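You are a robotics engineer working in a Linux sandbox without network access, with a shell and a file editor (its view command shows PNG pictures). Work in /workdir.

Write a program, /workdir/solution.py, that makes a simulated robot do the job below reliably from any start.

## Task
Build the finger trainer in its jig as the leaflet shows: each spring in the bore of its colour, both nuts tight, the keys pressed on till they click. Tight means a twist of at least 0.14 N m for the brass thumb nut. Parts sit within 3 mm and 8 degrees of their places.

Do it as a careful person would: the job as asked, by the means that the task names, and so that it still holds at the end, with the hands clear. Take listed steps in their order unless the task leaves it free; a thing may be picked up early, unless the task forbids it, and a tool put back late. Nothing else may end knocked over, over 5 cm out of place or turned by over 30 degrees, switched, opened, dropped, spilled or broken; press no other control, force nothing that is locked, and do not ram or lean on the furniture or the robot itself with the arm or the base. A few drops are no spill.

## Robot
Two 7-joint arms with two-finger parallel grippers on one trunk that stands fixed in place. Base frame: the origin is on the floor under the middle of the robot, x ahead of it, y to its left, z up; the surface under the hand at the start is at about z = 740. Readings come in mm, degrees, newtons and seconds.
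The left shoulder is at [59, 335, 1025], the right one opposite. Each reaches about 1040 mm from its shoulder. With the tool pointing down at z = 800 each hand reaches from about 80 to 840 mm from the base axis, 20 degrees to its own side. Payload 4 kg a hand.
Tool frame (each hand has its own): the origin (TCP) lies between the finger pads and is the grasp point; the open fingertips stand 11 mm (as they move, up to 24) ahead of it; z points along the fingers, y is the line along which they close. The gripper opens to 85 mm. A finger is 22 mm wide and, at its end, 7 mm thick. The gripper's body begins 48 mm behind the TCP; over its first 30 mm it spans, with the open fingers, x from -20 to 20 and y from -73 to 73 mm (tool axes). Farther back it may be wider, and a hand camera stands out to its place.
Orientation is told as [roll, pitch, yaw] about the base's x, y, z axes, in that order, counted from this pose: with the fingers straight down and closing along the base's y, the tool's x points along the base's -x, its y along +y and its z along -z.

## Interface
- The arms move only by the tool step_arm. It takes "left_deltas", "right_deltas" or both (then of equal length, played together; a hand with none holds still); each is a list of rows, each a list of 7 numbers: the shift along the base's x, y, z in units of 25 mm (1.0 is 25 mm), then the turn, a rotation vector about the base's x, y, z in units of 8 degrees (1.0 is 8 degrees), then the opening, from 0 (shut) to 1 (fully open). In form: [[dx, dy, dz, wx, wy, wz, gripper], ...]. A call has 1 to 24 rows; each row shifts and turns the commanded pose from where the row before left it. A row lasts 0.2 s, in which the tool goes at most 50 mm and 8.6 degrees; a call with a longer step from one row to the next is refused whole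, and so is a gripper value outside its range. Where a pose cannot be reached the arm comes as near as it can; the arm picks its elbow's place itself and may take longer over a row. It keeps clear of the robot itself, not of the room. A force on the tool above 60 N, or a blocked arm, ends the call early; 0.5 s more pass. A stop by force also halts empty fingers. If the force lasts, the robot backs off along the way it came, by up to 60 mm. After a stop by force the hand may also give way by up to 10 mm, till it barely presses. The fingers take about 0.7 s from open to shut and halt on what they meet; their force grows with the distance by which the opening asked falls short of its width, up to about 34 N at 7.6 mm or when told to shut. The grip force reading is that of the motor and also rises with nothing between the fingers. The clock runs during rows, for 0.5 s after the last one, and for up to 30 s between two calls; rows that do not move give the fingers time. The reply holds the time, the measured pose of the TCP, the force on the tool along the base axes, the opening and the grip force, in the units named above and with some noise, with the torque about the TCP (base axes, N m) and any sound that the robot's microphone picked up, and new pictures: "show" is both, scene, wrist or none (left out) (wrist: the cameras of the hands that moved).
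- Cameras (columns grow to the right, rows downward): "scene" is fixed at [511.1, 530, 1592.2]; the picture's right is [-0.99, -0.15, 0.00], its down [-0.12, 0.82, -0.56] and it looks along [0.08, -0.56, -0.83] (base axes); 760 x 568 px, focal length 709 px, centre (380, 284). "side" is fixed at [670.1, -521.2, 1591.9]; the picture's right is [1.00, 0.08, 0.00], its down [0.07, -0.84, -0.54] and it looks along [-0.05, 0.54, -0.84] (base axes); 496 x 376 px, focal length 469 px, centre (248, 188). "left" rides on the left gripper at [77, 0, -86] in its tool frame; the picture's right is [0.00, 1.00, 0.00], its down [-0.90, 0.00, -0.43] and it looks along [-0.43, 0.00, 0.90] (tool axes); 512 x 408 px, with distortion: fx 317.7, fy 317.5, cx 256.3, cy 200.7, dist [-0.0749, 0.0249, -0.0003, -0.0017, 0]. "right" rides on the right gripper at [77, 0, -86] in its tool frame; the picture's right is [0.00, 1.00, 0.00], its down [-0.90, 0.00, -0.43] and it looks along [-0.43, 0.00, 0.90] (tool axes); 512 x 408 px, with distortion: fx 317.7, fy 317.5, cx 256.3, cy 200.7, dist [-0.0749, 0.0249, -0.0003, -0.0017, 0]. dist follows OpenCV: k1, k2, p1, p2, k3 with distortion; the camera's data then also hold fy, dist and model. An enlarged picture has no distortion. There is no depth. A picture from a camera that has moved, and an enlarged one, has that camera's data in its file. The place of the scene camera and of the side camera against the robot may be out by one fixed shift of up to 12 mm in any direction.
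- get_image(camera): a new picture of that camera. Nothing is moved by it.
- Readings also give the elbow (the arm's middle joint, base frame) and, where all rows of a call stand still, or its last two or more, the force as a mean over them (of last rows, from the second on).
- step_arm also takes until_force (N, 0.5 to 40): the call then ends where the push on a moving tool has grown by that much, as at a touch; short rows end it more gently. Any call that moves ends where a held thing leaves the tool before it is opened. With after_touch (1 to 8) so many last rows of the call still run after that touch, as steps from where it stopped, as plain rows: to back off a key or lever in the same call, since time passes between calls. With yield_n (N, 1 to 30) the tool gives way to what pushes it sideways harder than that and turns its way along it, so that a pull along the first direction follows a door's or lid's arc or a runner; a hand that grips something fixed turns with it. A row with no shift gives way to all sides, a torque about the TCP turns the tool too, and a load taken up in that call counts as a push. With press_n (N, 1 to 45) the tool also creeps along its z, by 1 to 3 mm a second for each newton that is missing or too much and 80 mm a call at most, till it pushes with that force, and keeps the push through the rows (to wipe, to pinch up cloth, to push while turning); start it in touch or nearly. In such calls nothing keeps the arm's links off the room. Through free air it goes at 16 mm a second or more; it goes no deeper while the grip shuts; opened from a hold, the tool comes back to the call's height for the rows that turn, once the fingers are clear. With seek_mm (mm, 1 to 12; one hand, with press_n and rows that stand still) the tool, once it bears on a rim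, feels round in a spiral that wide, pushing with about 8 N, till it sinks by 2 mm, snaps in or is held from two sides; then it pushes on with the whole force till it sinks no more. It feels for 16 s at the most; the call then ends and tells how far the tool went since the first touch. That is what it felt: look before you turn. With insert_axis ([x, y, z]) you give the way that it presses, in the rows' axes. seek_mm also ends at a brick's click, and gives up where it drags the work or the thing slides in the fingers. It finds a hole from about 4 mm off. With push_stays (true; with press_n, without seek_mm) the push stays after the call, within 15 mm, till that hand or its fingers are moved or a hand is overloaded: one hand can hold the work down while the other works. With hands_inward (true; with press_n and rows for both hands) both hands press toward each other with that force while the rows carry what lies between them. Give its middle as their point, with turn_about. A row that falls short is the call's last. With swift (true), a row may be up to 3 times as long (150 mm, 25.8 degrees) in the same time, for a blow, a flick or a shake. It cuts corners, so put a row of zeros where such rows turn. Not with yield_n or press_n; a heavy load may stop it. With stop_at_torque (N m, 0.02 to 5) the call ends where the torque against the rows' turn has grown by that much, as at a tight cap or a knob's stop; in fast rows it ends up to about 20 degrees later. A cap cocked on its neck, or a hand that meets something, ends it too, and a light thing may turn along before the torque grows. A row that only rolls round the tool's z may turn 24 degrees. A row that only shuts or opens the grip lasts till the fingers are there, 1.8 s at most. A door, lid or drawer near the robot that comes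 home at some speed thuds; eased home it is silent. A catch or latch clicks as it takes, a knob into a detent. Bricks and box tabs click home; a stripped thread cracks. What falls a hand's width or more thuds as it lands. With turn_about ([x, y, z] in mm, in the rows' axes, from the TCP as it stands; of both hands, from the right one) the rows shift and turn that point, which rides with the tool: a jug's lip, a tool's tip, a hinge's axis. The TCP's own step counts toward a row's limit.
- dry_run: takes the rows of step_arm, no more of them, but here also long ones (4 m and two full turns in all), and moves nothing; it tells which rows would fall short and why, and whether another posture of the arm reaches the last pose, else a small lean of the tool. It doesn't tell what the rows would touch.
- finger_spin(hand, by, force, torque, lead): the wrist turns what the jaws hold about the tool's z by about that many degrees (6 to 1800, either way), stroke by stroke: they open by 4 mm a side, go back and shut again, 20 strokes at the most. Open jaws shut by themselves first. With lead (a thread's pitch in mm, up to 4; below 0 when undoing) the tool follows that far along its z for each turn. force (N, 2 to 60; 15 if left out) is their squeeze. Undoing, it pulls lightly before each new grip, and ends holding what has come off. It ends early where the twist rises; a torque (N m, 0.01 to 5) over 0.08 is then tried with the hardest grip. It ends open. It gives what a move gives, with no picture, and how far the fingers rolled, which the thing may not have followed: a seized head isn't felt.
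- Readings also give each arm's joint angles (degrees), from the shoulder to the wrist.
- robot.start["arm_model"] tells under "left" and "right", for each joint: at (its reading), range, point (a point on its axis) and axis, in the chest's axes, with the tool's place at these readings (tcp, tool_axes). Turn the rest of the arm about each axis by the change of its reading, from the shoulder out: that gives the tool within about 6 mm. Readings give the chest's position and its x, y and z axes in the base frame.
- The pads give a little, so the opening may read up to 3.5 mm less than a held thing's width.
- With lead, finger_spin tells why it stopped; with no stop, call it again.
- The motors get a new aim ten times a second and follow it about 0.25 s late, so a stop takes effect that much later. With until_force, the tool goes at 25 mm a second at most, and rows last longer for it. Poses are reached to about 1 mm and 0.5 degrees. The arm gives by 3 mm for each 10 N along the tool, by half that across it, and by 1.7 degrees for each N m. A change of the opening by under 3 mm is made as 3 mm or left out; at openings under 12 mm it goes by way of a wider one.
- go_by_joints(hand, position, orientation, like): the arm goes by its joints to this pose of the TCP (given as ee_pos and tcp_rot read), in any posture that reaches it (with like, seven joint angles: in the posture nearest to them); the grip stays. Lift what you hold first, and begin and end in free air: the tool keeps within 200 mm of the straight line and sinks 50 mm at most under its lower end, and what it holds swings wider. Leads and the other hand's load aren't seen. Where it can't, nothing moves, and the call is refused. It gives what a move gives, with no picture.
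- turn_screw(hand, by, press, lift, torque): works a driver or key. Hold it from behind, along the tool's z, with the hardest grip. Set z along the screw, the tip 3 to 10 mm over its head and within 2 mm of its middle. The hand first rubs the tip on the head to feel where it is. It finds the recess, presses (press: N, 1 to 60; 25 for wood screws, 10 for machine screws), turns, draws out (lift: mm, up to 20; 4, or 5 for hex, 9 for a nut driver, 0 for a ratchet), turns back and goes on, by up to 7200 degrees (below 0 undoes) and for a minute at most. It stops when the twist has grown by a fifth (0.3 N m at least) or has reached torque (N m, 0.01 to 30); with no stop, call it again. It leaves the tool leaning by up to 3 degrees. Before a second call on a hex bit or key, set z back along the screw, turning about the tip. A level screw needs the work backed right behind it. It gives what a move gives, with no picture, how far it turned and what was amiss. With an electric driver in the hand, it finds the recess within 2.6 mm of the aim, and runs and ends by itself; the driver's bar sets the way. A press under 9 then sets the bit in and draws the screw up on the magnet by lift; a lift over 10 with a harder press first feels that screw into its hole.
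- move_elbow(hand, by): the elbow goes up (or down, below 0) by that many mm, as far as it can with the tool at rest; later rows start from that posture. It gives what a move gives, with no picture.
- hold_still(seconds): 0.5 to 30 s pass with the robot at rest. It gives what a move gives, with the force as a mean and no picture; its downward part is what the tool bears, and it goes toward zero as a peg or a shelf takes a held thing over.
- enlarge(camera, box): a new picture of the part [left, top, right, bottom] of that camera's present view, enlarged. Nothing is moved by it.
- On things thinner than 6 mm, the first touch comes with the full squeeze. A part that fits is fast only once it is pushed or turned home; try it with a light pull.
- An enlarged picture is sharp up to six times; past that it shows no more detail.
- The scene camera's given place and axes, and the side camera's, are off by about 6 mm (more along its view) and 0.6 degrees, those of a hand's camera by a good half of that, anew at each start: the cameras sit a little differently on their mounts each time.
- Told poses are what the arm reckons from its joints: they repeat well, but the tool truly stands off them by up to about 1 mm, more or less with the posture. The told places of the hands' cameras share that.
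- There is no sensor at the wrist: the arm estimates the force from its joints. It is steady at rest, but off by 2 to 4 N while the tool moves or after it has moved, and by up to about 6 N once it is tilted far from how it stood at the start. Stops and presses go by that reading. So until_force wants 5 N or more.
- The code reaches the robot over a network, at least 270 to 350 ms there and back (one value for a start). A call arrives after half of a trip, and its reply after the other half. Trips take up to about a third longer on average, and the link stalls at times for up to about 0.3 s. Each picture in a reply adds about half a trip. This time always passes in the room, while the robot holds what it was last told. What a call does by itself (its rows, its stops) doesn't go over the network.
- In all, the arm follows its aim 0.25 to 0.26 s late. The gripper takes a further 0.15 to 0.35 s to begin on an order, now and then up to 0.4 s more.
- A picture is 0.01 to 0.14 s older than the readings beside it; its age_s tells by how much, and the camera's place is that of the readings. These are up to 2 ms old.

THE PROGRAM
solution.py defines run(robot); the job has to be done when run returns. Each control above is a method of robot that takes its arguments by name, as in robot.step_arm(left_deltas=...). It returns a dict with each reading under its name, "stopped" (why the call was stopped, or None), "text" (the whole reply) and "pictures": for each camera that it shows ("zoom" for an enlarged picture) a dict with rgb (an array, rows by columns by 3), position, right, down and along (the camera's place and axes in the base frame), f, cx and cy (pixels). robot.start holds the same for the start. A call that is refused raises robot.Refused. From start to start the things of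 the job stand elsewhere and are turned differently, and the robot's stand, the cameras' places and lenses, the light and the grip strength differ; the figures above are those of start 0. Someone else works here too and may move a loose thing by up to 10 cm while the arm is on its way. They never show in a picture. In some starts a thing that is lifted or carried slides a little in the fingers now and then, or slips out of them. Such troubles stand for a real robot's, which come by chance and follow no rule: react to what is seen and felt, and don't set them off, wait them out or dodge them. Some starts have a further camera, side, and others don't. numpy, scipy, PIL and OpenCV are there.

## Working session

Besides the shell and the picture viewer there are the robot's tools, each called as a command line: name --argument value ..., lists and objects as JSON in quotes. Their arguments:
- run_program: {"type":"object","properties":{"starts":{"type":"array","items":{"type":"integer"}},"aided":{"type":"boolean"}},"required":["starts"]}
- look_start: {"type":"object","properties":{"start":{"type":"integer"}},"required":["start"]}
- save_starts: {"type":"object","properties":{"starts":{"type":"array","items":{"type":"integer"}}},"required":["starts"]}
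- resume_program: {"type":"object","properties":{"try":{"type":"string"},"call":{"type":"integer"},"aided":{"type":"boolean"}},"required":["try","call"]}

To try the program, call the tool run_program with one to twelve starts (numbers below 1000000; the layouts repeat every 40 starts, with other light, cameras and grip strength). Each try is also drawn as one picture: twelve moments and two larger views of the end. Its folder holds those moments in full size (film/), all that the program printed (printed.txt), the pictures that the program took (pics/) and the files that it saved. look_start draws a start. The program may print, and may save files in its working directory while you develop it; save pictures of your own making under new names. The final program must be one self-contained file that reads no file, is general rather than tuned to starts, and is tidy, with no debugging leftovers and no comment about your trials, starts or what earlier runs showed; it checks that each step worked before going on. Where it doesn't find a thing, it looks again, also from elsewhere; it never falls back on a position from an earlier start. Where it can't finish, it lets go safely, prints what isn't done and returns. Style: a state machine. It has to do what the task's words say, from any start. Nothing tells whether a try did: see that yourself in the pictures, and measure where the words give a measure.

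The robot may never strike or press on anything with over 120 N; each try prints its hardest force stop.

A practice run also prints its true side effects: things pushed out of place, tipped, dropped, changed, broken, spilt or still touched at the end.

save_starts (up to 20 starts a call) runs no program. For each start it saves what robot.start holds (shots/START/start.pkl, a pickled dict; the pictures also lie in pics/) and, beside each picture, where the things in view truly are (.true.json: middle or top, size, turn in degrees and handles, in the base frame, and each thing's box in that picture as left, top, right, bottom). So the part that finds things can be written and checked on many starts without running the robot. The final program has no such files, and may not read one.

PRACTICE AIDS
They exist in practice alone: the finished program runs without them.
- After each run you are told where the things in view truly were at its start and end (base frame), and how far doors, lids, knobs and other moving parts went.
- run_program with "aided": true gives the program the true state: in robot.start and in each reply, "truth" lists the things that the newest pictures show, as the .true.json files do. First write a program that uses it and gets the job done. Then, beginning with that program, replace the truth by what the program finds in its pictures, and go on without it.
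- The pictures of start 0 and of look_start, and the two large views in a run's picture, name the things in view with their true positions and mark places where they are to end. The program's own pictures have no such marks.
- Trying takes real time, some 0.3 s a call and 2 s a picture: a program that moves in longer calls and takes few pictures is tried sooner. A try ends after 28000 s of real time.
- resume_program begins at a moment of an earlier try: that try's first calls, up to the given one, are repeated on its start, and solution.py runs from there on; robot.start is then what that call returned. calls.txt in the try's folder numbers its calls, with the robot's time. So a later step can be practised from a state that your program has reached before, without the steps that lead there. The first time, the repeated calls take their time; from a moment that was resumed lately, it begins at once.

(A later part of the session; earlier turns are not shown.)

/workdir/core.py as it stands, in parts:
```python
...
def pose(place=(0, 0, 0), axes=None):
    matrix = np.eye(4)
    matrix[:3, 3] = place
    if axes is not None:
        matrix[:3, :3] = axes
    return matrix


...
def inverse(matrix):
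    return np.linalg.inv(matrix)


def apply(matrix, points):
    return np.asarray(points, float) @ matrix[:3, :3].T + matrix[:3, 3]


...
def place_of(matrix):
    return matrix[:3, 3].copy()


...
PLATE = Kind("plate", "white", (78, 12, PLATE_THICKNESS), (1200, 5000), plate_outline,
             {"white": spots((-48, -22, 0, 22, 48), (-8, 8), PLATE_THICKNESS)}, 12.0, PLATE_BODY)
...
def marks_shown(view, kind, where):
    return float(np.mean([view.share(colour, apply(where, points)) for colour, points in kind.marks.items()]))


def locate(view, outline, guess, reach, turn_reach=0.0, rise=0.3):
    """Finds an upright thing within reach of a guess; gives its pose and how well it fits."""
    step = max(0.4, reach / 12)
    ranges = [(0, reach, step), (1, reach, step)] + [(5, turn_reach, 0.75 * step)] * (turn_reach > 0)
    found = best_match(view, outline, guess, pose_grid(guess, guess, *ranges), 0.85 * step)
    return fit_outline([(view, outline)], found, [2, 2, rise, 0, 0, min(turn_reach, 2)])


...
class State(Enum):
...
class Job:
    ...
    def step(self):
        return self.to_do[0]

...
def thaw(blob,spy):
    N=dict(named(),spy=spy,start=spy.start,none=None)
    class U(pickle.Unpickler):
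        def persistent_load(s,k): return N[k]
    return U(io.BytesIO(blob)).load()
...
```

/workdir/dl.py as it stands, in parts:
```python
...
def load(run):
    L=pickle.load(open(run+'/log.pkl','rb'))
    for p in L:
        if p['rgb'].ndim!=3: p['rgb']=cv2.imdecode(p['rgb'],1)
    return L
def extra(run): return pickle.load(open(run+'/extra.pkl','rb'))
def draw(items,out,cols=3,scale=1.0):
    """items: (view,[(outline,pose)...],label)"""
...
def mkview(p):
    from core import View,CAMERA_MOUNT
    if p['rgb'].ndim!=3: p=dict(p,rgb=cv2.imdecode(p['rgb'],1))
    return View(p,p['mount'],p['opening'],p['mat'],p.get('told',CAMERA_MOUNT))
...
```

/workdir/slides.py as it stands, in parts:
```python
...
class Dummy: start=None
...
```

```bash
cd /workdir && cat src/z_dev.py build.sh x_drop.py dl.py t17.py ed.py; ls; ls runs | tail -30
```

```text
# ---- development harness
import pickle, time, io, base64, traceback, sys
np.set_printoptions(precision=2, suppress=True, linewidth=200)
KNOWN=('time','_ee_pos','_tcp_rot','_contact_force','_ft_torque','_grip_width','_grip_force','_joint angles','_elbow','chest','allow a turn','mean force','stopped')
LOG=[]
def say(*a): LOG.append(' '.join(map(str,a)))
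class Spy:
    def __init__(s,robot):
        s.r=robot; s.start=robot.start; s.Refused=robot.Refused; s.log=[]; s.last=robot.start; s.tag=''; s.n=0; s.truth=robot.start.get('truth'); s.extra={'fits':[],'states':{}}; s.notes=[]
    def __getattr__(s,name):
        f=getattr(s.r,name)
        def call(**kw):
            try: r=f(**kw)
            except Exception as e: say('  REFUSED',name,e); s.n+=1; raise
            s.n+=1
            if r.get('truth'): s.truth=r['truth']
            if 'time' in r and name not in('enlarge','get_image'):
                s.last=r
                h=kw.get('hand') or ('left' if 'left_deltas' in kw else 'right')
                extra=[l for l in r['text'].split('\n') if not any(k in l.split(':')[0] for k in KNOWN)]
                o={k:v for k,v in kw.items() if 'deltas' not in k and k not in('hand','insert_axis','show')}
                rows=kw.get(h+'_deltas'); d=''
                if rows: d=f"{len(rows)}x {(np.sum(rows,0)[:3]*25).round(1)}"
                say(f"  #{s.n} {r['time']:.1f} {h[0]} {name if name!='step_arm' else ''} {d} {o or ''} -> {r[h+'_ee_pos']} {r[h+'_tcp_rot']} F{r[h+'_contact_force']} w{r[h+'_grip_width']}",(r['stopped'] or '').split('; the commanded')[0],' | '.join(extra))
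            for c,p in (r.get('pictures') or {}).items():
                if name=='step_arm': continue
                p['index']=len(s.log); q=dict(p); q['cam']=kw.get('camera',c); q['tag']=s.tag; q['call']=s.n; q['truth']=r.get('truth')
                q['rgb']=cv2.imencode('.jpg',p['rgb'],[cv2.IMWRITE_JPEG_QUALITY,97,cv2.IMWRITE_JPEG_SAMPLING_FACTOR,cv2.IMWRITE_JPEG_SAMPLING_FACTOR_444])[1]
                s.log.append(q)
            return r
        return call
    def save(s):
        pickle.dump(s.log,open('log.pkl','wb')); pickle.dump(s.extra,open('extra.pkl','wb')); open('trace.txt','w').write('\n'.join(LOG)+'\n')
def desc(T): return f"{T[:3,3]} yaw {heading(T[:3,0]):.1f} lean {np.degrees(T[:2,2]).round(1)}"
def six(T): return np.r_[T[:3,3],turn_vector(T[:3,:3])]
def named():
    G=globals(); N={k:v for k,v in G.items() if isinstance(v,(Kind,Grip,Seat,Pinch))}
    N.update({'spring'+k:v for k,v in SPRINGS.items()}); N.update({f'step{i}':v for i,v in enumerate(STEPS)}); N.update({'state'+v.name:v for v in State})
    N.update({'class'+k:v for k,v in G.items() if isinstance(v,type) and v.__module__==Job.__module__})
    return N
def freeze(job,state):
    N={id(v):k for k,v in named().items()}; b=io.BytesIO()
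    class P(pickle.Pickler):
        def persistent_id(s,o):
            if isinstance(o,Spy): return 'spy'
            if isinstance(o,dict) and ('text' in o and 'pictures' in o): return 'start'
            if isinstance(o,np.ndarray) and o.size>3000: return 'none'
            return N.get(id(o))
    P(b).dump((job,state)); return b.getvalue()
def thaw(blob,spy):
    N=dict(named(),spy=spy,start=spy.start,none=None)
    class U(pickle.Unpickler):
        def persistent_load(s,k): return N[k]
    return U(io.BytesIO(blob)).load()
def instrument(spy):
    G=globals(); init=View.__init__; fit=fit_outline; view=Arm.view
    def arm_view(arm,picture):
        v=view(arm,picture); v.index=picture.get('index')
        if v.index is not None: spy.log[v.index].update(mount=arm.mount,told=arm.told_mount,opening=v.opening,mat=arm.mat)
        return v
    Arm.view=arm_view
    def fit2(sightings,guess,*a,**k):
        T,q=fit(sightings,guess,*a,**k); o=sightings[0][1].__name__
        for v,_ in sightings: spy.extra['fits'].append((getattr(v,'index',None),o,T,q))
        say(f"    fit{len(spy.extra['fits'])-1} pic{getattr(sightings[0][0],'index',None)} {o} {desc(T)} q{q:.2f}")
        return T,q
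    G['fit_outline']=fit2
    ms=marks_shown
    def ms2(*a):
        r=ms(*a); LOG[-1]+=f" marks {r:.2f}"; return r
    G['marks_shown']=ms2
    hs=hold_seen
    def hs2(view,kind,waist,hold):
        r=hs(view,kind,waist,hold) 
        if r is not None: say('    hold change',(apply(r,waist)-apply(hold,waist)),turn_vector(r[:3,:3]@hold[:3,:3].T))
        return r
    G['hold_seen']=hs2
    def wrapstate(state):
        f=getattr(Job,state.value)
        def g(job):
            if state in(State.NEXT_STEP,State.FIND,State.SEARCH,State.TIGHTEN,State.AIM,State.INSERT,State.LOST,State.PICK,State.CHECK,State.MEASURE,State.PUSH): spy.extra['states'].setdefault(spy.n,freeze(job,state))
            spy.tag=state.value+' '+(job.wanted.name if job.to_do else '')
            say(f"{state.name} [{job.step.text if job.to_do else ''}] call {spy.n} t={spy.last['time']:.0f}")
            t0=time.process_time(); r=f(job)
            if state is State.FIND and r is State.PICK: say('    plan',job.plan.arm.name,attitude_angles(job.plan.grasp[:3,:3]),'flip',job.plan.flip,'stretch %.0f'%job.plan.arm.stretch(job.plan.grasp),'cpu %.1f'%(time.process_time()-t0))
            if state in(State.INSERT,State.PRESS): say('    held at',(inverse(job.target)@job.arm.tool@job.plan.hold)[:3,3])
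            usual={'FIND':'PICK SEARCH','PICK':'AIM','AIM':'INSERT','INSERT':'RELEASE PRESS','CHECK':'NEXT_STEP MEASURE','MEASURE':'NEXT_STEP','TIGHTEN':'MEASURE'}.get(state.name)
            if usual and r.name not in usual and job.to_do and spy.n>20: spy.notes.append(f"{len(STEPS)-len(job.to_do)}:{state.name}>{r.name}@{spy.n}")
            if spy.truth and job.to_do and state in(State.PICK,State.AIM,State.INSERT,State.CHECK,State.LOST,State.TIGHTEN,State.MEASURE):
                say('    TRUTH',[(t['centre'],t['yaw'],t['tilt']) for t in spy.truth if job.step.kind.name in t['name']])
            return r
        setattr(Job,state.value,g)
    for st in State:
        if st is not State.DONE: wrapstate(st)
def run(robot):
    spy=Spy(robot); instrument(spy); t0=time.time()
    try:
        if globals().get('BLOB'):
            job,state=thaw(base64.b64decode(BLOB),spy); spy.n=BLOBN
        else: job,state=Job(spy),State.PREPARE
        if 'tweak' in globals(): state=tweak(job,state) or state
        job.run(state)
    except BaseException:
        say(traceback.format_exc()); raise
    finally:
        spy.save(); print(' '.join(spy.notes),f"| sim {spy.last['time']:.0f}s real {time.time()-t0:.0f}s calls {spy.n}")
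#!/bin/bash
# build.sh [extra files]: development build
cat src/[a-y]_*.py src/z_dev.py "$@" > solution.py
cat src/[a-y]_*.py src/z_dev.py > core.py
python3 -c "import solution"
def tweak(job,state):
    spy=job.rig.robot; seed=int(abs(spy.start['left_ee_pos'][0]*10+spy.start['right_ee_pos'][1]*10)); rng=np.random.default_rng(seed)
    keep=[0,5,10][seed%3]; spy.extra['drops']=[]; aim=Job.aim; say('KEEP',keep); spy.notes.append(f'keep{keep}')
    def aim2(job):
        k=len(STEPS)-len(job.to_do)
        if k<keep: return aim(job)
        arm=job.arm; so=job.standoff(State.AIM); kind=job.step.kind
        arm.go(arm.drawn_in(shifted(arm.aim,Z*(so[2,3]-arm.aim[2,3]))))
        spy.get_image(camera='scene'); before=[t['centre'] for t in spy.truth if kind.name in t['name']]
        steps=arm.steps_to([so],170)+[STILL]*4; cut=int(min(rng.uniform(.2,1.3),1)*(len(steps)-4))
        rows=[[*map(float,s/[25,25,25,8,8,8]),(arm.asked_opening if i<cut-1 else job.step.grip.opening)/85] for i,s in enumerate(steps)]
        for i in range(0,len(rows),24): job.rig.call('step_arm',**{f'{arm.name}_deltas':rows[i:i+24]})
        arm.asked_opening=job.step.grip.opening; arm.follow_aim(True)
        job.look_over(place_of(arm.tool),330); spy.get_image(camera='scene')
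        c=[t for t in spy.truth if kind.name in t['name'] and all(norm(np.subtract(t['centre'],b))>3 for b in before)]
        say('DROP',kind.name,cut,len(steps)-4,c)
        if c:
            P=np.array(c[0]['centre'],float); job.use_arm_for(P[1],20); arm=job.arm; idx=[]; R=kind.size[0]+8 if kind.long else 32
            job.look_over(P); idx.append(len(spy.log)-1); arm.look_at(P,R); idx.append(len(spy.log)-1)
            for lean in (turn(Y,-25),turn(X,-25*arm.side)):
                job.travel(arm.over(P+lean@Z*270,turn(turn_vector(lean),15)@attitude(90*arm.side,WORK_PITCH))); arm.look_at(P,R); idx.append(len(spy.log)-1)
            spy.extra['drops'].append((kind.name,c[0],idx,job.table.jig,job.table.work)); spy.notes.append(f"{kind.name[-5:]}{c[0]['centre']}t{c[0]['tilt']}")
            job.table.false_leads.append(Lead(kind,pose(P),True)); job.table.leads=[l for l in job.table.leads if not near(l,kind,pose(P),25)]
        else: spy.notes.append(f'{kind.name[-5:]}?')
        return State.NEXT_STEP
    Job.aim=aim2
    Job.tighten=lambda job: State.NEXT_STEP
import pickle,glob,cv2,numpy as np
def load(run):
    L=pickle.load(open(run+'/log.pkl','rb'))
    for p in L:
        if p['rgb'].ndim!=3: p['rgb']=cv2.imdecode(p['rgb'],1)
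    return L
def extra(run): return pickle.load(open(run+'/extra.pkl','rb'))
def draw(items,out,cols=3,scale=1.0):
    """items: (view,[(outline,pose)...],label)"""
    from core import edges_in_view,apply
    ims=[]
    for it in items:
        v=it[0]
        im=cv2.resize(v.rgb[:,:,::-1],None,fx=scale,fy=scale,interpolation=cv2.INTER_CUBIC if scale>=1 else cv2.INTER_AREA)
        for k,(o,T) in enumerate(it[1]):
            e=edges_in_view(v,o,T)
            for u in v.project(apply(T,e[:,0])): cv2.circle(im,tuple(int(round(((a+.5)*scale-.5)*16)) for a in u),14,[(255,0,255),(0,255,0),(0,255,255)][k%3],-1,cv2.LINE_AA,4)
        c=np.zeros((int(412*scale)+1,int(512*scale)+1,3),np.uint8); im=im[:c.shape[0],:c.shape[1]]; c[:im.shape[0],:im.shape[1]]=im
        if len(it)>2: cv2.putText(c,str(it[2]),(3,16),0,0.5,(0,0,255),1,cv2.LINE_AA)
        ims.append(c)
    while len(ims)%cols: ims.append(np.zeros_like(ims[0]))
    cv2.imwrite(out,np.vstack([np.hstack(ims[i:i+cols]) for i in range(0,len(ims),cols)]))
def mkview(p):
    from core import View,CAMERA_MOUNT
    if p['rgb'].ndim!=3: p=dict(p,rgb=cv2.imdecode(p['rgb'],1))
    return View(p,p['mount'],p['opening'],p['mat'],p.get('told',CAMERA_MOUNT))
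def drops(pat='018_*'):
    for run in sorted(glob.glob('runs/'+pat)):
        L=pickle.load(open(run+'/log.pkl','rb'))
        for name,t,idx,jig,work in extra(run).get('drops',[]):
            V=[mkview(L[i]) for i in idx]
            V[0].mat=V[1].mat
            yield f"{run[9:]}/{idx[0]}",name,t,V,jig,work
import dl,sys,time,core
from core import *
K={k.name:k for k in (FRAME,PLATE,PLUNGER,NUT,KEY,*SPRINGS.values())}
items=[]; Q=[]; f0=core.fit_outline
def f(*a,**k):
    r=f0(*a,**k); Q.append(round(r[1],2)); return r
core.fit_outline=f
for tag,name,t,V,jig,work in dl.drops():
    if name.split()[-1] not in sys.argv[1].split(','): continue
    kind=K[name]; tb=Table(); tb.set_jig(jig); tb.note(V[0],{kind}); c=np.array(t['centre'],float); lead=tb.nearest_lead(kind,c,True)
    if lead is None or norm((place_of(lead.where)-c)[:2])>40: print(tag,name,'NO LEAD',t['tilt']); L=pose([*c[:2],740],turn(Z,t['yaw'])); lk=''
    else: L=lead.where; lk='' if lead.likely else 'unlikely'
    t0=time.time(); Q.clear(); T,q=any_pose(V[1:],kind,L)
    print(tag,name,lk,f"lead off {norm((place_of(L)-c)[:2]):.0f} err",(apply(T,kind.middle)-c).round(1),f"tilt {angle_between(T[:3,2],Z):.0f}/{t['tilt']} q{q:.2f}",sorted(Q)[::-1][:4],f"{time.time()-t0:.1f}s")
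    items.append((V[int(sys.argv[4]) if len(sys.argv)>4 else 2],[(kind.body.outline,T)],f'{tag} {q:.2f}'))
dl.draw(items,'view/a.png',int(sys.argv[2]),float(sys.argv[3]))
def sub(p,a,b):
    p='src/'+p if not p.startswith('src/') else p
    import glob; p=glob.glob(p+'*')[0]
    s=open(p).read(); assert s.count(a)==1,(p,s.count(a),a); open(p,'w').write(s.replace(a,b))
def between(p,a,b,new):
    import glob; p=glob.glob('src/'+p+'*')[0]
    s=open(p).read(); assert s.count(a)==1,(p,s.count(a),a); i=s.index(a); j=s.index(b,i+1) if b else len(s); open(p,'w').write(s[:i]+new+s[j:])
build.sh
cat2.py
core.py
cs.py
devlib.py
dl.py
ed.py
exp.py
exp_lib.py
g1.py
g2.py
holds.py
jigs.json
jigs.py
lm.py
mkstate.py
mont.py
montage.py
old
pics
reach_plate.py
runs
sf.py
shots
slides.py
solution.py
src
start0
state.py
stats.py
t1.py
t10.py
t11.py
t12.py
t13.py
t14.py
t15.py
t16.py
t17.py
t2.py
t3.py
t4.py
t5.py
t6.py
t7.py
t8.py
t9.py
tr.py
view
vis.py
x_drop.py
007_start3
007_start30
007_start33
007_start4
008_start0
009_start0
010_start0
011_start0
012_start0
013_start0
014_start0
014_start1
014_start2
015_start0
015_start1
016_start0
017_start2
017_start3
017_start5
017_start6
017_start7
017_start8
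018_start10
018_start11
018_start13
018_start14
018_start18
018_start9
019_start13
019_start14
```

```bash
cd /workdir && ./build.sh && wc -l solution.py && git -C /workdir status 2>/dev/null | head -1; mkdir -p old/v1 && cp src/*.py old/v1/
```

```text
1856 solution.py
```

run_program --starts '[14,21,12,15,16,17]'

```text
start 14: the program ran to its end; ended at 486 s after 296 calls; force stops 0; side effects: none; picture: runs/020_start14/film.png
truly, at the start (base frame, mm): black trainer frame middle [834.0, 82.0, 775.0], turned -97.0 degrees; silver guide plate middle [812.0, -139.0, 755.0], turned -61.0 degrees; yellow spring middle [626.0, 268.0, 776.0], turned -60.0 degrees; white plunger middle [530.0, 328.0, 765.0], turned -60.0 degrees; red spring middle [577.0, 355.0, 776.0], turned -60.0 degrees; white plunger middle [554.0, 285.0, 765.0], turned -60.0 degrees; green spring middle [650.0, 225.0, 776.0], turned -60.0 degrees; white plunger middle [579.0, 241.0, 765.0], turned -60.0 degrees; blue spring middle [601.0, 312.0, 776.0], turned -60.0 degrees; white plunger middle [603.0, 198.0, 765.0], turned -60.0 degrees; teal finger key middle [549.0, -182.0, 747.0], turned -119.0 degrees; teal finger key middle [671.0, -229.0, 747.0], turned -116.0 degrees; teal finger key middle [717.0, -185.0, 747.0], turned -97.0 degrees; teal finger key middle [633.0, -169.0, 747.0], turned -81.0 degrees; brass thumb nut middle [573.0, -275.0, 752.0], turned -121.0 degrees; brass thumb nut middle [786.0, -252.0, 752.0], turned -97.0 degrees
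truly, at the end (base frame, mm): black trainer frame middle [700.0, 0.0, 785.0], turned -90.0 degrees; silver guide plate middle [700.0, 0.0, 806.0], turned -90.0 degrees; yellow spring middle [700.0, 33.0, 778.0], turned -60.0 degrees; white plunger middle [700.0, 33.0, 807.0], turned -60.0 degrees; red spring middle [700.0, 11.0, 778.0], turned -61.0 degrees; white plunger middle [700.0, 10.0, 807.0], turned -61.0 degrees; green spring middle [700.0, -11.0, 778.0], turned -61.0 degrees; white plunger middle [700.0, -11.0, 807.0], turned -61.0 degrees; blue spring middle [700.0, -33.0, 778.0], turned -61.0 degrees; white plunger middle [700.0, -33.0, 807.0], turned -61.0 degrees; teal finger key middle [549.0, -182.0, 747.0], turned -119.0 degrees; teal finger key middle [671.0, -229.0, 747.0], turned -116.0 degrees; teal finger key middle [717.0, -185.0, 747.0], turned -97.0 degrees; teal finger key middle [633.0, -169.0, 747.0], turned -81.0 degrees; brass thumb nut middle [573.0, -275.0, 752.0], turned -121.0 degrees; brass thumb nut middle [786.0, -252.0, 752.0], turned -97.0 degrees
Stopped: the plate is nowhere to be seen. Not done: put on the guide plate; put on the nut at the square end; put on the nut at the round end; tighten the nut at the square end; tighten the nut at the round end; press on the key over the yellow spring; press on the key over the red spring; press on the key over the green spring; press on the key over the blue spring
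1:FIND>FIND@51 4:FIND>FIND@113 4:FIND>FIND@116 5:FIND>FIND@140 9:CHECK>LOST@237 9:FIND>FIND@243 9:FIND>FIND@245 9:FIND>FIND@251 9:FIND>FIND@279 9:FIND>FIND@288 9:FIND>FIND@295 | sim 486s real 442s calls 296

start 21: the program ran to its end; ended at 427 s after 285 calls; force stops 0; side effects: none; picture: runs/020_start21/film.png
truly, at the start (base frame, mm): black trainer frame middle [801.0, 94.0, 775.0], turned -61.0 degrees; silver guide plate middle [810.0, -159.0, 755.0], turned -91.0 degrees; yellow spring middle [667.0, 286.0, 776.0], turned -69.0 degrees; white plunger middle [581.0, 360.0, 765.0], turned -69.0 degrees; red spring middle [631.0, 379.0, 776.0], turned -69.0 degrees; white plunger middle [599.0, 313.0, 765.0], turned -69.0 degrees; green spring middle [685.0, 239.0, 776.0], turned -69.0 degrees; white plunger middle [617.0, 266.0, 765.0], turned -69.0 degrees; blue spring middle [649.0, 333.0, 776.0], turned -69.0 degrees; white plunger middle [635.0, 220.0, 765.0], turned -69.0 degrees; teal finger key middle [563.0, -139.0, 747.0], turned -96.0 degrees; teal finger key middle [599.0, -150.0, 747.0], turned -96.0 degrees; teal finger key middle [749.0, -176.0, 747.0], turned -110.0 degrees; teal finger key middle [697.0, -281.0, 747.0], turned -73.0 degrees; brass thumb nut middle [688.0, -348.0, 752.0], turned -107.0 degrees; brass thumb nut middle [595.0, -303.0, 752.0], turned -111.0 degrees
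truly, at the end (base frame, mm): black trainer frame middle [701.0, -1.0, 785.0], turned -90.0 degrees; silver guide plate middle [701.0, -1.0, 806.0], turned -90.0 degrees; yellow spring middle [701.0, 32.0, 778.0], turned -70.0 degrees; white plunger middle [701.0, 33.0, 807.0], turned -69.0 degrees; red spring middle [701.0, 10.0, 778.0], turned -69.0 degrees; white plunger middle [701.0, 10.0, 807.0], turned -69.0 degrees; green spring middle [701.0, -12.0, 778.0], turned -69.0 degrees; white plunger middle [701.0, -34.0, 807.0], turned -69.0 degrees; blue spring middle [701.0, -34.0, 778.0], turned -70.0 degrees; white plunger middle [701.0, -12.0, 807.0], turned -70.0 degrees; teal finger key middle [563.0, -139.0, 747.0], turned -96.0 degrees; teal finger key middle [599.0, -150.0, 747.0], turned -96.0 degrees; teal finger key middle [749.0, -176.0, 747.0], turned -110.0 degrees; teal finger key middle [697.0, -281.0, 747.0], turned -73.0 degrees; brass thumb nut middle [688.0, -348.0, 752.0], turned -107.0 degrees; brass thumb nut middle [595.0, -303.0, 752.0], turned -111.0 degrees
Stopped: the plate is nowhere to be seen. Not done: put on the guide plate; put on the nut at the square end; put on the nut at the round end; tighten the nut at the square end; tighten the nut at the round end; press on the key over the yellow spring; press on the key over the red spring; press on the key over the green spring; press on the key over the blue spring
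7:FIND>FIND@165 9:CHECK>CHECK@225 9:CHECK>CHECK@228 9:CHECK>LOST@230 9:FIND>FIND@236 9:FIND>FIND@240 9:FIND>FIND@273 9:FIND>FIND@282 | sim 427s real 405s calls 285

start 12: the program ran to its end; ended at 957 s after 415 calls; force stops 0; side effects: none; picture: runs/020_start12/film.png
truly, at the start (base frame, mm): black trainer frame middle [837.0, 155.0, 775.0], turned -90.0 degrees; silver guide plate middle [832.0, -148.0, 755.0], turned -71.0 degrees; yellow spring middle [615.0, 168.0, 776.0], turned -90.0 degrees; white plunger middle [561.0, 268.0, 765.0], turned -90.0 degrees; red spring middle [615.0, 268.0, 776.0], turned -90.0 degrees; white plunger middle [561.0, 218.0, 765.0], turned -90.0 degrees; green spring middle [615.0, 118.0, 776.0], turned -90.0 degrees; white plunger middle [561.0, 168.0, 765.0], turned -90.0 degrees; blue spring middle [615.0, 218.0, 776.0], turned -90.0 degrees; white plunger middle [561.0, 118.0, 765.0], turned -90.0 degrees; teal finger key middle [579.0, -85.0, 747.0], turned -122.0 degrees; teal finger key middle [695.0, -146.0, 747.0], turned -104.0 degrees; teal finger key middle [610.0, -140.0, 747.0], turned -58.0 degrees; teal finger key middle [763.0, -233.0, 747.0], turned -95.0 degrees; brass thumb nut middle [605.0, -285.0, 752.0], turned -86.0 degrees; brass thumb nut middle [686.0, -304.0, 752.0], turned -105.0 degrees
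truly, at the end (base frame, mm): black trainer frame middle [700.0, 0.0, 785.0], turned -90.0 degrees; silver guide plate middle [700.0, 0.0, 806.0], turned -90.0 degrees; yellow spring middle [701.0, 33.0, 778.0], turned -90.0 degrees; white plunger middle [701.0, 33.0, 807.0], turned -90.0 degrees; red spring middle [701.0, 11.0, 778.0], turned -91.0 degrees; white plunger middle [701.0, 11.0, 807.0], turned -90.0 degrees; green spring middle [701.0, -11.0, 778.0], turned -90.0 degrees; white plunger middle [701.0, -11.0, 807.0], turned -90.0 degrees; blue spring middle [700.0, -33.0, 778.0], turned -91.0 degrees; white plunger middle [701.0, -33.0, 807.0], turned -91.0 degrees; teal finger key middle [701.0, 11.0, 827.0], turned -121.0 degrees; teal finger key middle [701.0, 33.0, 827.0], turned -103.0 degrees; teal finger key middle [701.0, -11.0, 827.0], turned -57.0 degrees; teal finger key middle [701.0, -33.0, 827.0], turned -95.0 degrees; brass thumb nut middle [701.0, 66.0, 821.0], turned -101.0 degrees; brass thumb nut middle [700.0, -66.0, 821.0], turned -127.0 degrees
The finger trainer is built.
5:FIND>FIND@118 5:FIND>FIND@121 9:CHECK>CHECK@218 9:CHECK>CHECK@221 9:CHECK>CHECK@224 | sim 957s real 1405s calls 415

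start 15: the program ran to its end; ended at 390 s after 264 calls; force stops 0; side effects: none; picture: runs/020_start15/film.png
truly, at the start (base frame, mm): black trainer frame middle [803.0, 112.0, 775.0], turned -86.0 degrees; silver guide plate middle [800.0, -84.0, 755.0], turned -88.0 degrees; yellow spring middle [687.0, 242.0, 776.0], turned -59.0 degrees; white plunger middle [590.0, 300.0, 765.0], turned -59.0 degrees; red spring middle [636.0, 328.0, 776.0], turned -59.0 degrees; white plunger middle [615.0, 257.0, 765.0], turned -59.0 degrees; green spring middle [712.0, 199.0, 776.0], turned -59.0 degrees; white plunger middle [640.0, 214.0, 765.0], turned -59.0 degrees; blue spring middle [661.0, 285.0, 776.0], turned -59.0 degrees; white plunger middle [666.0, 171.0, 765.0], turned -59.0 degrees; teal finger key middle [540.0, -111.0, 747.0], turned -92.0 degrees; teal finger key middle [756.0, -292.0, 747.0], turned -65.0 degrees; teal finger key middle [718.0, -181.0, 747.0], turned -109.0 degrees; teal finger key middle [733.0, -243.0, 747.0], turned -121.0 degrees; brass thumb nut middle [549.0, -215.0, 752.0], turned -71.0 degrees; brass thumb nut middle [603.0, -187.0, 752.0], turned -105.0 degrees
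truly, at the end (base frame, mm): black trainer frame middle [699.0, 0.0, 785.0], turned -90.0 degrees; silver guide plate middle [699.0, 0.0, 806.0], turned -90.0 degrees; yellow spring middle [699.0, 33.0, 778.0], turned -59.0 degrees; white plunger middle [699.0, 33.0, 807.0], turned -59.0 degrees; red spring middle [699.0, 11.0, 778.0], turned -59.0 degrees; white plunger middle [699.0, 10.0, 807.0], turned -59.0 degrees; green spring middle [699.0, -11.0, 778.0], turned -59.0 degrees; white plunger middle [699.0, -33.0, 807.0], turned -59.0 degrees; blue spring middle [700.0, -33.0, 778.0], turned -59.0 degrees; white plunger middle [699.0, -12.0, 807.0], turned -59.0 degrees; teal finger key middle [540.0, -111.0, 747.0], turned -92.0 degrees; teal finger key middle [756.0, -292.0, 747.0], turned -65.0 degrees; teal finger key middle [718.0, -181.0, 747.0], turned -109.0 degrees; teal finger key middle [733.0, -243.0, 747.0], turned -121.0 degrees; brass thumb nut middle [549.0, -215.0, 752.0], turned -71.0 degrees; brass thumb nut middle [603.0, -187.0, 752.0], turned -105.0 degrees
Stopped: the plate is nowhere to be seen. Not done: put on the guide plate; put on the nut at the square end; put on the nut at the round end; tighten the nut at the square end; tighten the nut at the round end; press on the key over the yellow spring; press on the key over the red spring; press on the key over the green spring; press on the key over the blue spring
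5:FIND>FIND@112 9:CHECK>CHECK@210 9:CHECK>CHECK@213 9:CHECK>LOST@215 9:FIND>FIND@234 9:FIND>FIND@259 | sim 390s real 370s calls 264

start 16: the program ran to its end; ended at 993 s after 401 calls; force stops 0; side effects: none; picture: runs/020_start16/film.png
truly, at the start (base frame, mm): black trainer frame middle [798.0, 120.0, 775.0], turned -71.0 degrees; silver guide plate middle [792.0, -187.0, 755.0], turned -79.0 degrees; yellow spring middle [694.0, 272.0, 776.0], turned -91.0 degrees; white plunger middle [642.0, 373.0, 765.0], turned -91.0 degrees; red spring middle [696.0, 372.0, 776.0], turned -91.0 degrees; white plunger middle [641.0, 323.0, 765.0], turned -91.0 degrees; green spring middle [693.0, 222.0, 776.0], turned -91.0 degrees; white plunger middle [640.0, 273.0, 765.0], turned -91.0 degrees; blue spring middle [695.0, 322.0, 776.0], turned -91.0 degrees; white plunger middle [639.0, 223.0, 765.0], turned -91.0 degrees; teal finger key middle [670.0, -187.0, 747.0], turned -63.0 degrees; teal finger key middle [572.0, -141.0, 747.0], turned -101.0 degrees; teal finger key middle [650.0, -99.0, 747.0], turned -66.0 degrees; teal finger key middle [695.0, -254.0, 747.0], turned -61.0 degrees; brass thumb nut middle [535.0, -260.0, 752.0], turned -56.0 degrees; brass thumb nut middle [720.0, -346.0, 752.0], turned -64.0 degrees
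truly, at the end (base frame, mm): black trainer frame middle [700.0, 0.0, 785.0], turned -90.0 degrees; silver guide plate middle [700.0, 0.0, 806.0], turned -90.0 degrees; yellow spring middle [701.0, 33.0, 778.0], turned -92.0 degrees; white plunger middle [701.0, 33.0, 807.0], turned -92.0 degrees; red spring middle [700.0, 11.0, 778.0], turned -92.0 degrees; white plunger middle [701.0, 11.0, 807.0], turned -92.0 degrees; green spring middle [700.0, -11.0, 778.0], turned -93.0 degrees; white plunger middle [700.0, -11.0, 807.0], turned -92.0 degrees; blue spring middle [700.0, -33.0, 778.0], turned -92.0 degrees; white plunger middle [701.0, -33.0, 807.0], turned -92.0 degrees; teal finger key middle [701.0, 33.0, 827.0], turned -63.0 degrees; teal finger key middle [701.0, 11.0, 827.0], turned -102.0 degrees; teal finger key middle [701.0, -33.0, 827.0], turned 24.0 degrees; teal finger key middle [700.0, -11.0, 827.0], turned -61.0 degrees; brass thumb nut middle [701.0, 66.0, 821.0], turned -74.0 degrees; brass thumb nut middle [700.0, -66.0, 821.0], turned -80.0 degrees
The finger trainer is built.
7:FIND>FIND@170 | sim 993s real 1419s calls 401

start 17: the program ran to its end; ended at 425 s after 265 calls; force stops 0; side effects: none; picture: runs/020_start17/film.png
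truly, at the start (base frame, mm): black trainer frame middle [790.0, 66.0, 775.0], turned -78.0 degrees; silver guide plate middle [791.0, -119.0, 755.0], turned -94.0 degrees; yellow spring middle [632.0, 217.0, 776.0], turned -98.0 degrees; white plunger middle [592.0, 324.0, 765.0], turned -98.0 degrees; red spring middle [646.0, 316.0, 776.0], turned -98.0 degrees; white plunger middle [586.0, 274.0, 765.0], turned -98.0 degrees; green spring middle [625.0, 168.0, 776.0], turned -98.0 degrees; white plunger middle [579.0, 225.0, 765.0], turned -98.0 degrees; blue spring middle [639.0, 267.0, 776.0], turned -98.0 degrees; white plunger middle [572.0, 175.0, 765.0], turned -98.0 degrees; teal finger key middle [684.0, -158.0, 747.0], turned -96.0 degrees; teal finger key middle [581.0, -224.0, 747.0], turned -103.0 degrees; teal finger key middle [622.0, -123.0, 747.0], turned -102.0 degrees; teal finger key middle [689.0, -216.0, 747.0], turned -112.0 degrees; brass thumb nut middle [540.0, -286.0, 752.0], turned -60.0 degrees; brass thumb nut middle [699.0, -349.0, 752.0], turned -125.0 degrees
truly, at the end (base frame, mm): black trainer frame middle [700.0, 0.0, 785.0], turned -90.0 degrees; silver guide plate middle [701.0, 1.0, 806.0], turned -89.0 degrees; yellow spring middle [701.0, 34.0, 778.0], turned -98.0 degrees; white plunger middle [701.0, 34.0, 807.0], turned -98.0 degrees; red spring middle [701.0, 12.0, 778.0], turned -99.0 degrees; white plunger middle [701.0, 12.0, 807.0], turned -99.0 degrees; green spring middle [701.0, -11.0, 778.0], turned -99.0 degrees; white plunger middle [701.0, -10.0, 807.0], turned -98.0 degrees; blue spring middle [701.0, -33.0, 778.0], turned -101.0 degrees; white plunger middle [701.0, -33.0, 807.0], turned -99.0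 degrees; teal finger key middle [684.0, -158.0, 747.0], turned -96.0 degrees; teal finger key middle [581.0, -224.0, 747.0], turned -103.0 degrees; teal finger key middle [622.0, -123.0, 747.0], turned -102.0 degrees; teal finger key middle [689.0, -216.0, 747.0], turned -112.0 degrees; brass thumb nut middle [540.0, -286.0, 752.0], turned -60.0 degrees; brass thumb nut middle [699.0, -349.0, 752.0], turned -125.0 degrees
Stopped: the plate is nowhere to be seen. Not done: put on the guide plate; put on the nut at the square end; put on the nut at the round end; tighten the nut at the square end; tighten the nut at the round end; press on the key over the yellow spring; press on the key over the red spring; press on the key over the green spring; press on the key over the blue spring
9:CHECK>LOST@216 9:FIND>FIND@223 9:FIND>FIND@253 | sim 424s real 408s calls 265
```

```bash
cd /workdir && for r in 14 21 15 17 12 16; do echo == $r; grep -A7 "^CHECK \[put on the guide" runs/020_start$r/trace.txt | grep -E "fit|CHECK|LOST" | cut -c1-170; done; cat sf.py t13.py
```

```text
== 14
CHECK [put on the guide plate] call 235 t=382
    fit67 pic80 plate_edge_outline [701.67  -0.32 803.05] yaw -90.2 lean [0. 0.] q0.66
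    fit68 pic81 filled_frame_outline [700.94  -0.16 750.24] yaw -90.0 lean [ 0. -0.] q0.53
LOST [put on the guide plate] call 237 t=382
== 21
CHECK [put on the guide plate] call 222 t=336
    fit65 pic75 plate_edge_outline [701.47  -0.59 804.11] yaw -89.9 lean [-0.  0.] q0.63
    fit66 pic76 filled_frame_outline [700.82  -0.34 751.39] yaw -90.2 lean [-0.  0.] q0.41
CHECK [put on the guide plate] call 225 t=339
    fit67 pic77 plate_edge_outline [701.62  -0.45 804.13] yaw -89.8 lean [-0.  0.] q0.58
    fit68 pic78 filled_frame_outline [700.95   0.03 751.29] yaw -89.6 lean [-0.  0.] q0.40
CHECK [put on the guide plate] call 228 t=342
    fit69 pic79 plate_edge_outline [700.38  -0.65 804.11] yaw -90.1 lean [0. 0.] q0.63
    fit70 pic80 filled_frame_outline [700.36  -0.12 751.25] yaw -89.9 lean [-0.  0.] q0.78
LOST [put on the guide plate] call 230 t=342
== 15
CHECK [put on the guide plate] call 207 t=303
    fit65 pic71 plate_edge_outline [699.39  -1.78 804.19] yaw -89.8 lean [0. 0.] q0.55
    fit66 pic72 filled_frame_outline [699.09  -1.5  751.17] yaw -90.2 lean [0. 0.] q0.45
CHECK [put on the guide plate] call 210 t=305
    fit67 pic73 plate_edge_outline [699.14  -1.68 804.21] yaw -89.8 lean [0. 0.] q0.57
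    fit68 pic74 filled_frame_outline [700.8   -1.52 751.29] yaw -88.5 lean [0. 0.] q0.46
CHECK [put on the guide plate] call 213 t=308
    fit69 pic75 plate_edge_outline [698.72  -1.93 804.22] yaw -89.8 lean [0. 0.] q0.59
    fit70 pic76 filled_frame_outline [698.76  -1.23 751.13] yaw -89.8 lean [0. 0.] q0.71
LOST [put on the guide plate] call 215 t=308
== 17
CHECK [put on the guide plate] call 214 t=339
    fit65 pic70 plate_edge_outline [699.99   0.76 803.08] yaw -89.1 lean [0. 0.] q0.62
    fit66 pic71 filled_frame_outline [700.2    0.77 750.24] yaw -89.4 lean [-0.  0.] q0.78
LOST [put on the guide plate] call 216 t=339
== 12
CHECK [put on the guide plate] call 215 t=320
    fit65 pic71 plate_edge_outline [701.4   -1.59 803.7 ] yaw -89.5 lean [-0.  0.] q0.58
    fit66 pic72 filled_frame_outline [701.62  -1.57 750.71] yaw -89.3 lean [-0.  0.] q0.38
CHECK [put on the guide plate] call 218 t=322
    fit67 pic73 plate_edge_outline [701.4   -1.37 803.58] yaw -89.5 lean [-0.  0.] q0.61
    fit68 pic74 filled_frame_outline [701.59  -1.57 750.78] yaw -89.4 lean [-0.  0.] q0.43
CHECK [put on the guide plate] call 221 t=324
    fit69 pic75 plate_edge_outline [701.13  -1.21 803.44] yaw -89.8 lean [-0.  0.] q0.65
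    fit70 pic76 filled_frame_outline [702.    -1.48 750.85] yaw -89.4 lean [-0.  0.] q0.41
CHECK [put on the guide plate] call 224 t=326
    fit71 pic77 plate_edge_outline [700.81  -1.25 803.19] yaw -89.8 lean [-0.  0.] q0.83 marks 0.90
== 16
CHECK [put on the guide plate] call 225 t=361
    fit66 pic75 plate_edge_outline [700.79  -1.6  803.76] yaw -90.0 lean [-0.  0.] q0.73 marks 0.80
    fit67 pic77 nut_outline [ 535.73 -260.48  740.52] yaw 0.0 lean [-0. -0.] q0.96 marks 1.00
import sys,glob,core,dl,numpy as np
from core import *
run=glob.glob('runs/'+sys.argv[1]+'*')[0]; L=dl.load(run); E=dl.extra(run)
sel=eval(sys.argv[2]) if len(sys.argv)>2 else None
items=[]
for k,(i,o,T,q) in enumerate(E['fits']):
    if sel is not None and k not in sel: continue
    if i is None or o=='<lambda>': continue
    p=L[i]; v=dl.mkview(p)
    items.append((v,[(getattr(core,o),T)],f'{k}/{i} {o} {q:.2f}'))
dl.draw(items,'view/a.png',int(sys.argv[3]) if len(sys.argv)>3 else 4,float(sys.argv[4]) if len(sys.argv)>4 else .75)
import sys,glob,core,dl,pickle,numpy as np,collections
from core import *
from slides import Dummy
S=collections.defaultdict(list)
for run in sorted(glob.glob('runs/01[57]_*')):
    L=pickle.load(open(run+'/log.pkl','rb')); E=dl.extra(run)
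    for n,b in sorted(E['states'].items()):
        try: job,st=thaw(b,Dummy())
        except Exception as e: continue
        if st is State.CHECK:
            pics=[p for p in L if p['call']==n+1]
            if not pics: continue
            p=dict(pics[0]); p['rgb']=cv2.imdecode(p['rgb'],1); v=View(p,p['mount'],p['opening'],p['mat']); step=job.step; seat=step.seat
            g=job.target@pose(Z*(KEY_HEIGHT if step.kind is KEY else seat.height))
            w,q=locate(v,seat.fitted,g,2,1.0*step.kind.long)
            S[step.kind.name.split()[-1]].append(f"{q:.2f}/{marks_shown(v,step.kind,w):.2f}"+(f"({run[5:]}@{n} d{norm(place_of(w)-place_of(g)):.1f})" if q<.7 or norm(place_of(w)-place_of(g))>1.2 else ''))
for k,v in S.items(): print(k,*v)
```

```bash
cd /workdir && cat > t18.py <<'E'
import sys,glob,core,dl,pickle,numpy as np,collections
from core import *
from slides import Dummy
items=[]
for run in sorted(glob.glob('runs/020_*')+glob.glob('runs/017_*')):
    L=pickle.load(open(run+'/log.pkl','rb')); E=dl.extra(run)
    for n,b in sorted(E['states'].items()):
        try: job,st=thaw(b,Dummy())
        except Exception as e: continue
        if st is State.CHECK and job.step.kind is PLATE:
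            pics=[p for p in L if p['call']==n+1]
            if not pics: continue
            v=dl.mkview(pics[0]); step=job.step; seat=step.seat
            g=job.target@pose(Z*seat.height)
            w,q=locate(v,seat.fitted,g,2,1.0)
            print(run,n,f"{q:.2f} {marks_shown(v,step.kind,w):.2f}",(place_of(w)-place_of(g)).round(1),apply(inverse(g),v.eye).round(0))
            items.append((v,[(seat.fitted,w)],f'{run[5:]} {n} {q:.2f}'))
dl.draw(items[int(sys.argv[1]):int(sys.argv[2])],'view/a.png',3,1.2)
E
python3 t18.py 4 10
```

```text
runs/017_start2 219 0.66 1.00 [ 0.2  0.4 -0. ] [ -15. -109.  196.]
runs/017_start3 226 0.97 1.00 [ 0.7  0.7 -0. ] [ 58. -51. 215.]
runs/017_start7 213 1.00 1.00 [ 0.5  0.5 -0.2] [  8. -48. 209.]
runs/020_start12 215 0.58 1.00 [-0.2 -0.4 -0.1] [ 11. -17. 193.]
runs/020_start12 218 0.61 1.00 [-0.2 -0.1 -0.2] [ 11. -17. 214.]
runs/020_start12 221 0.65 1.00 [-0.5  0.  -0.3] [ 11.  -1. 214.]
runs/020_start12 224 0.83 1.00 [-0.8 -0.  -0.6] [ 11.  18. 214.]
runs/020_start14 235 0.66 1.00 [ 0.9 -0.3 -0.1] [ 10. -21. 203.]
runs/020_start15 207 0.55 0.80 [ 0.2 -0.4 -0.1] [ 12.  17. 200.]
runs/020_start15 210 0.60 1.00 [-0.5 -0.3 -0. ] [ 12.  17. 221.]
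runs/020_start15 213 0.59 1.00 [-0.4 -0.6 -0. ] [ 12. -98. 220.]
runs/020_start16 225 0.71 0.80 [ 0.6  0.2 -0. ] [ 10.  21. 202.]
runs/020_start17 214 0.62 1.00 [-0.7  0.2 -0.1] [ 10. -83. 206.]
runs/020_start21 222 0.63 0.60 [ 1.  -0.4 -0. ] [  9.  23. 203.]
runs/020_start21 225 0.58 0.70 [ 1.1 -0.2 -0. ] [  9.  23. 224.]
runs/020_start21 228 0.63 1.00 [-0.1 -0.4 -0.1] [ 10. -93. 223.]
```

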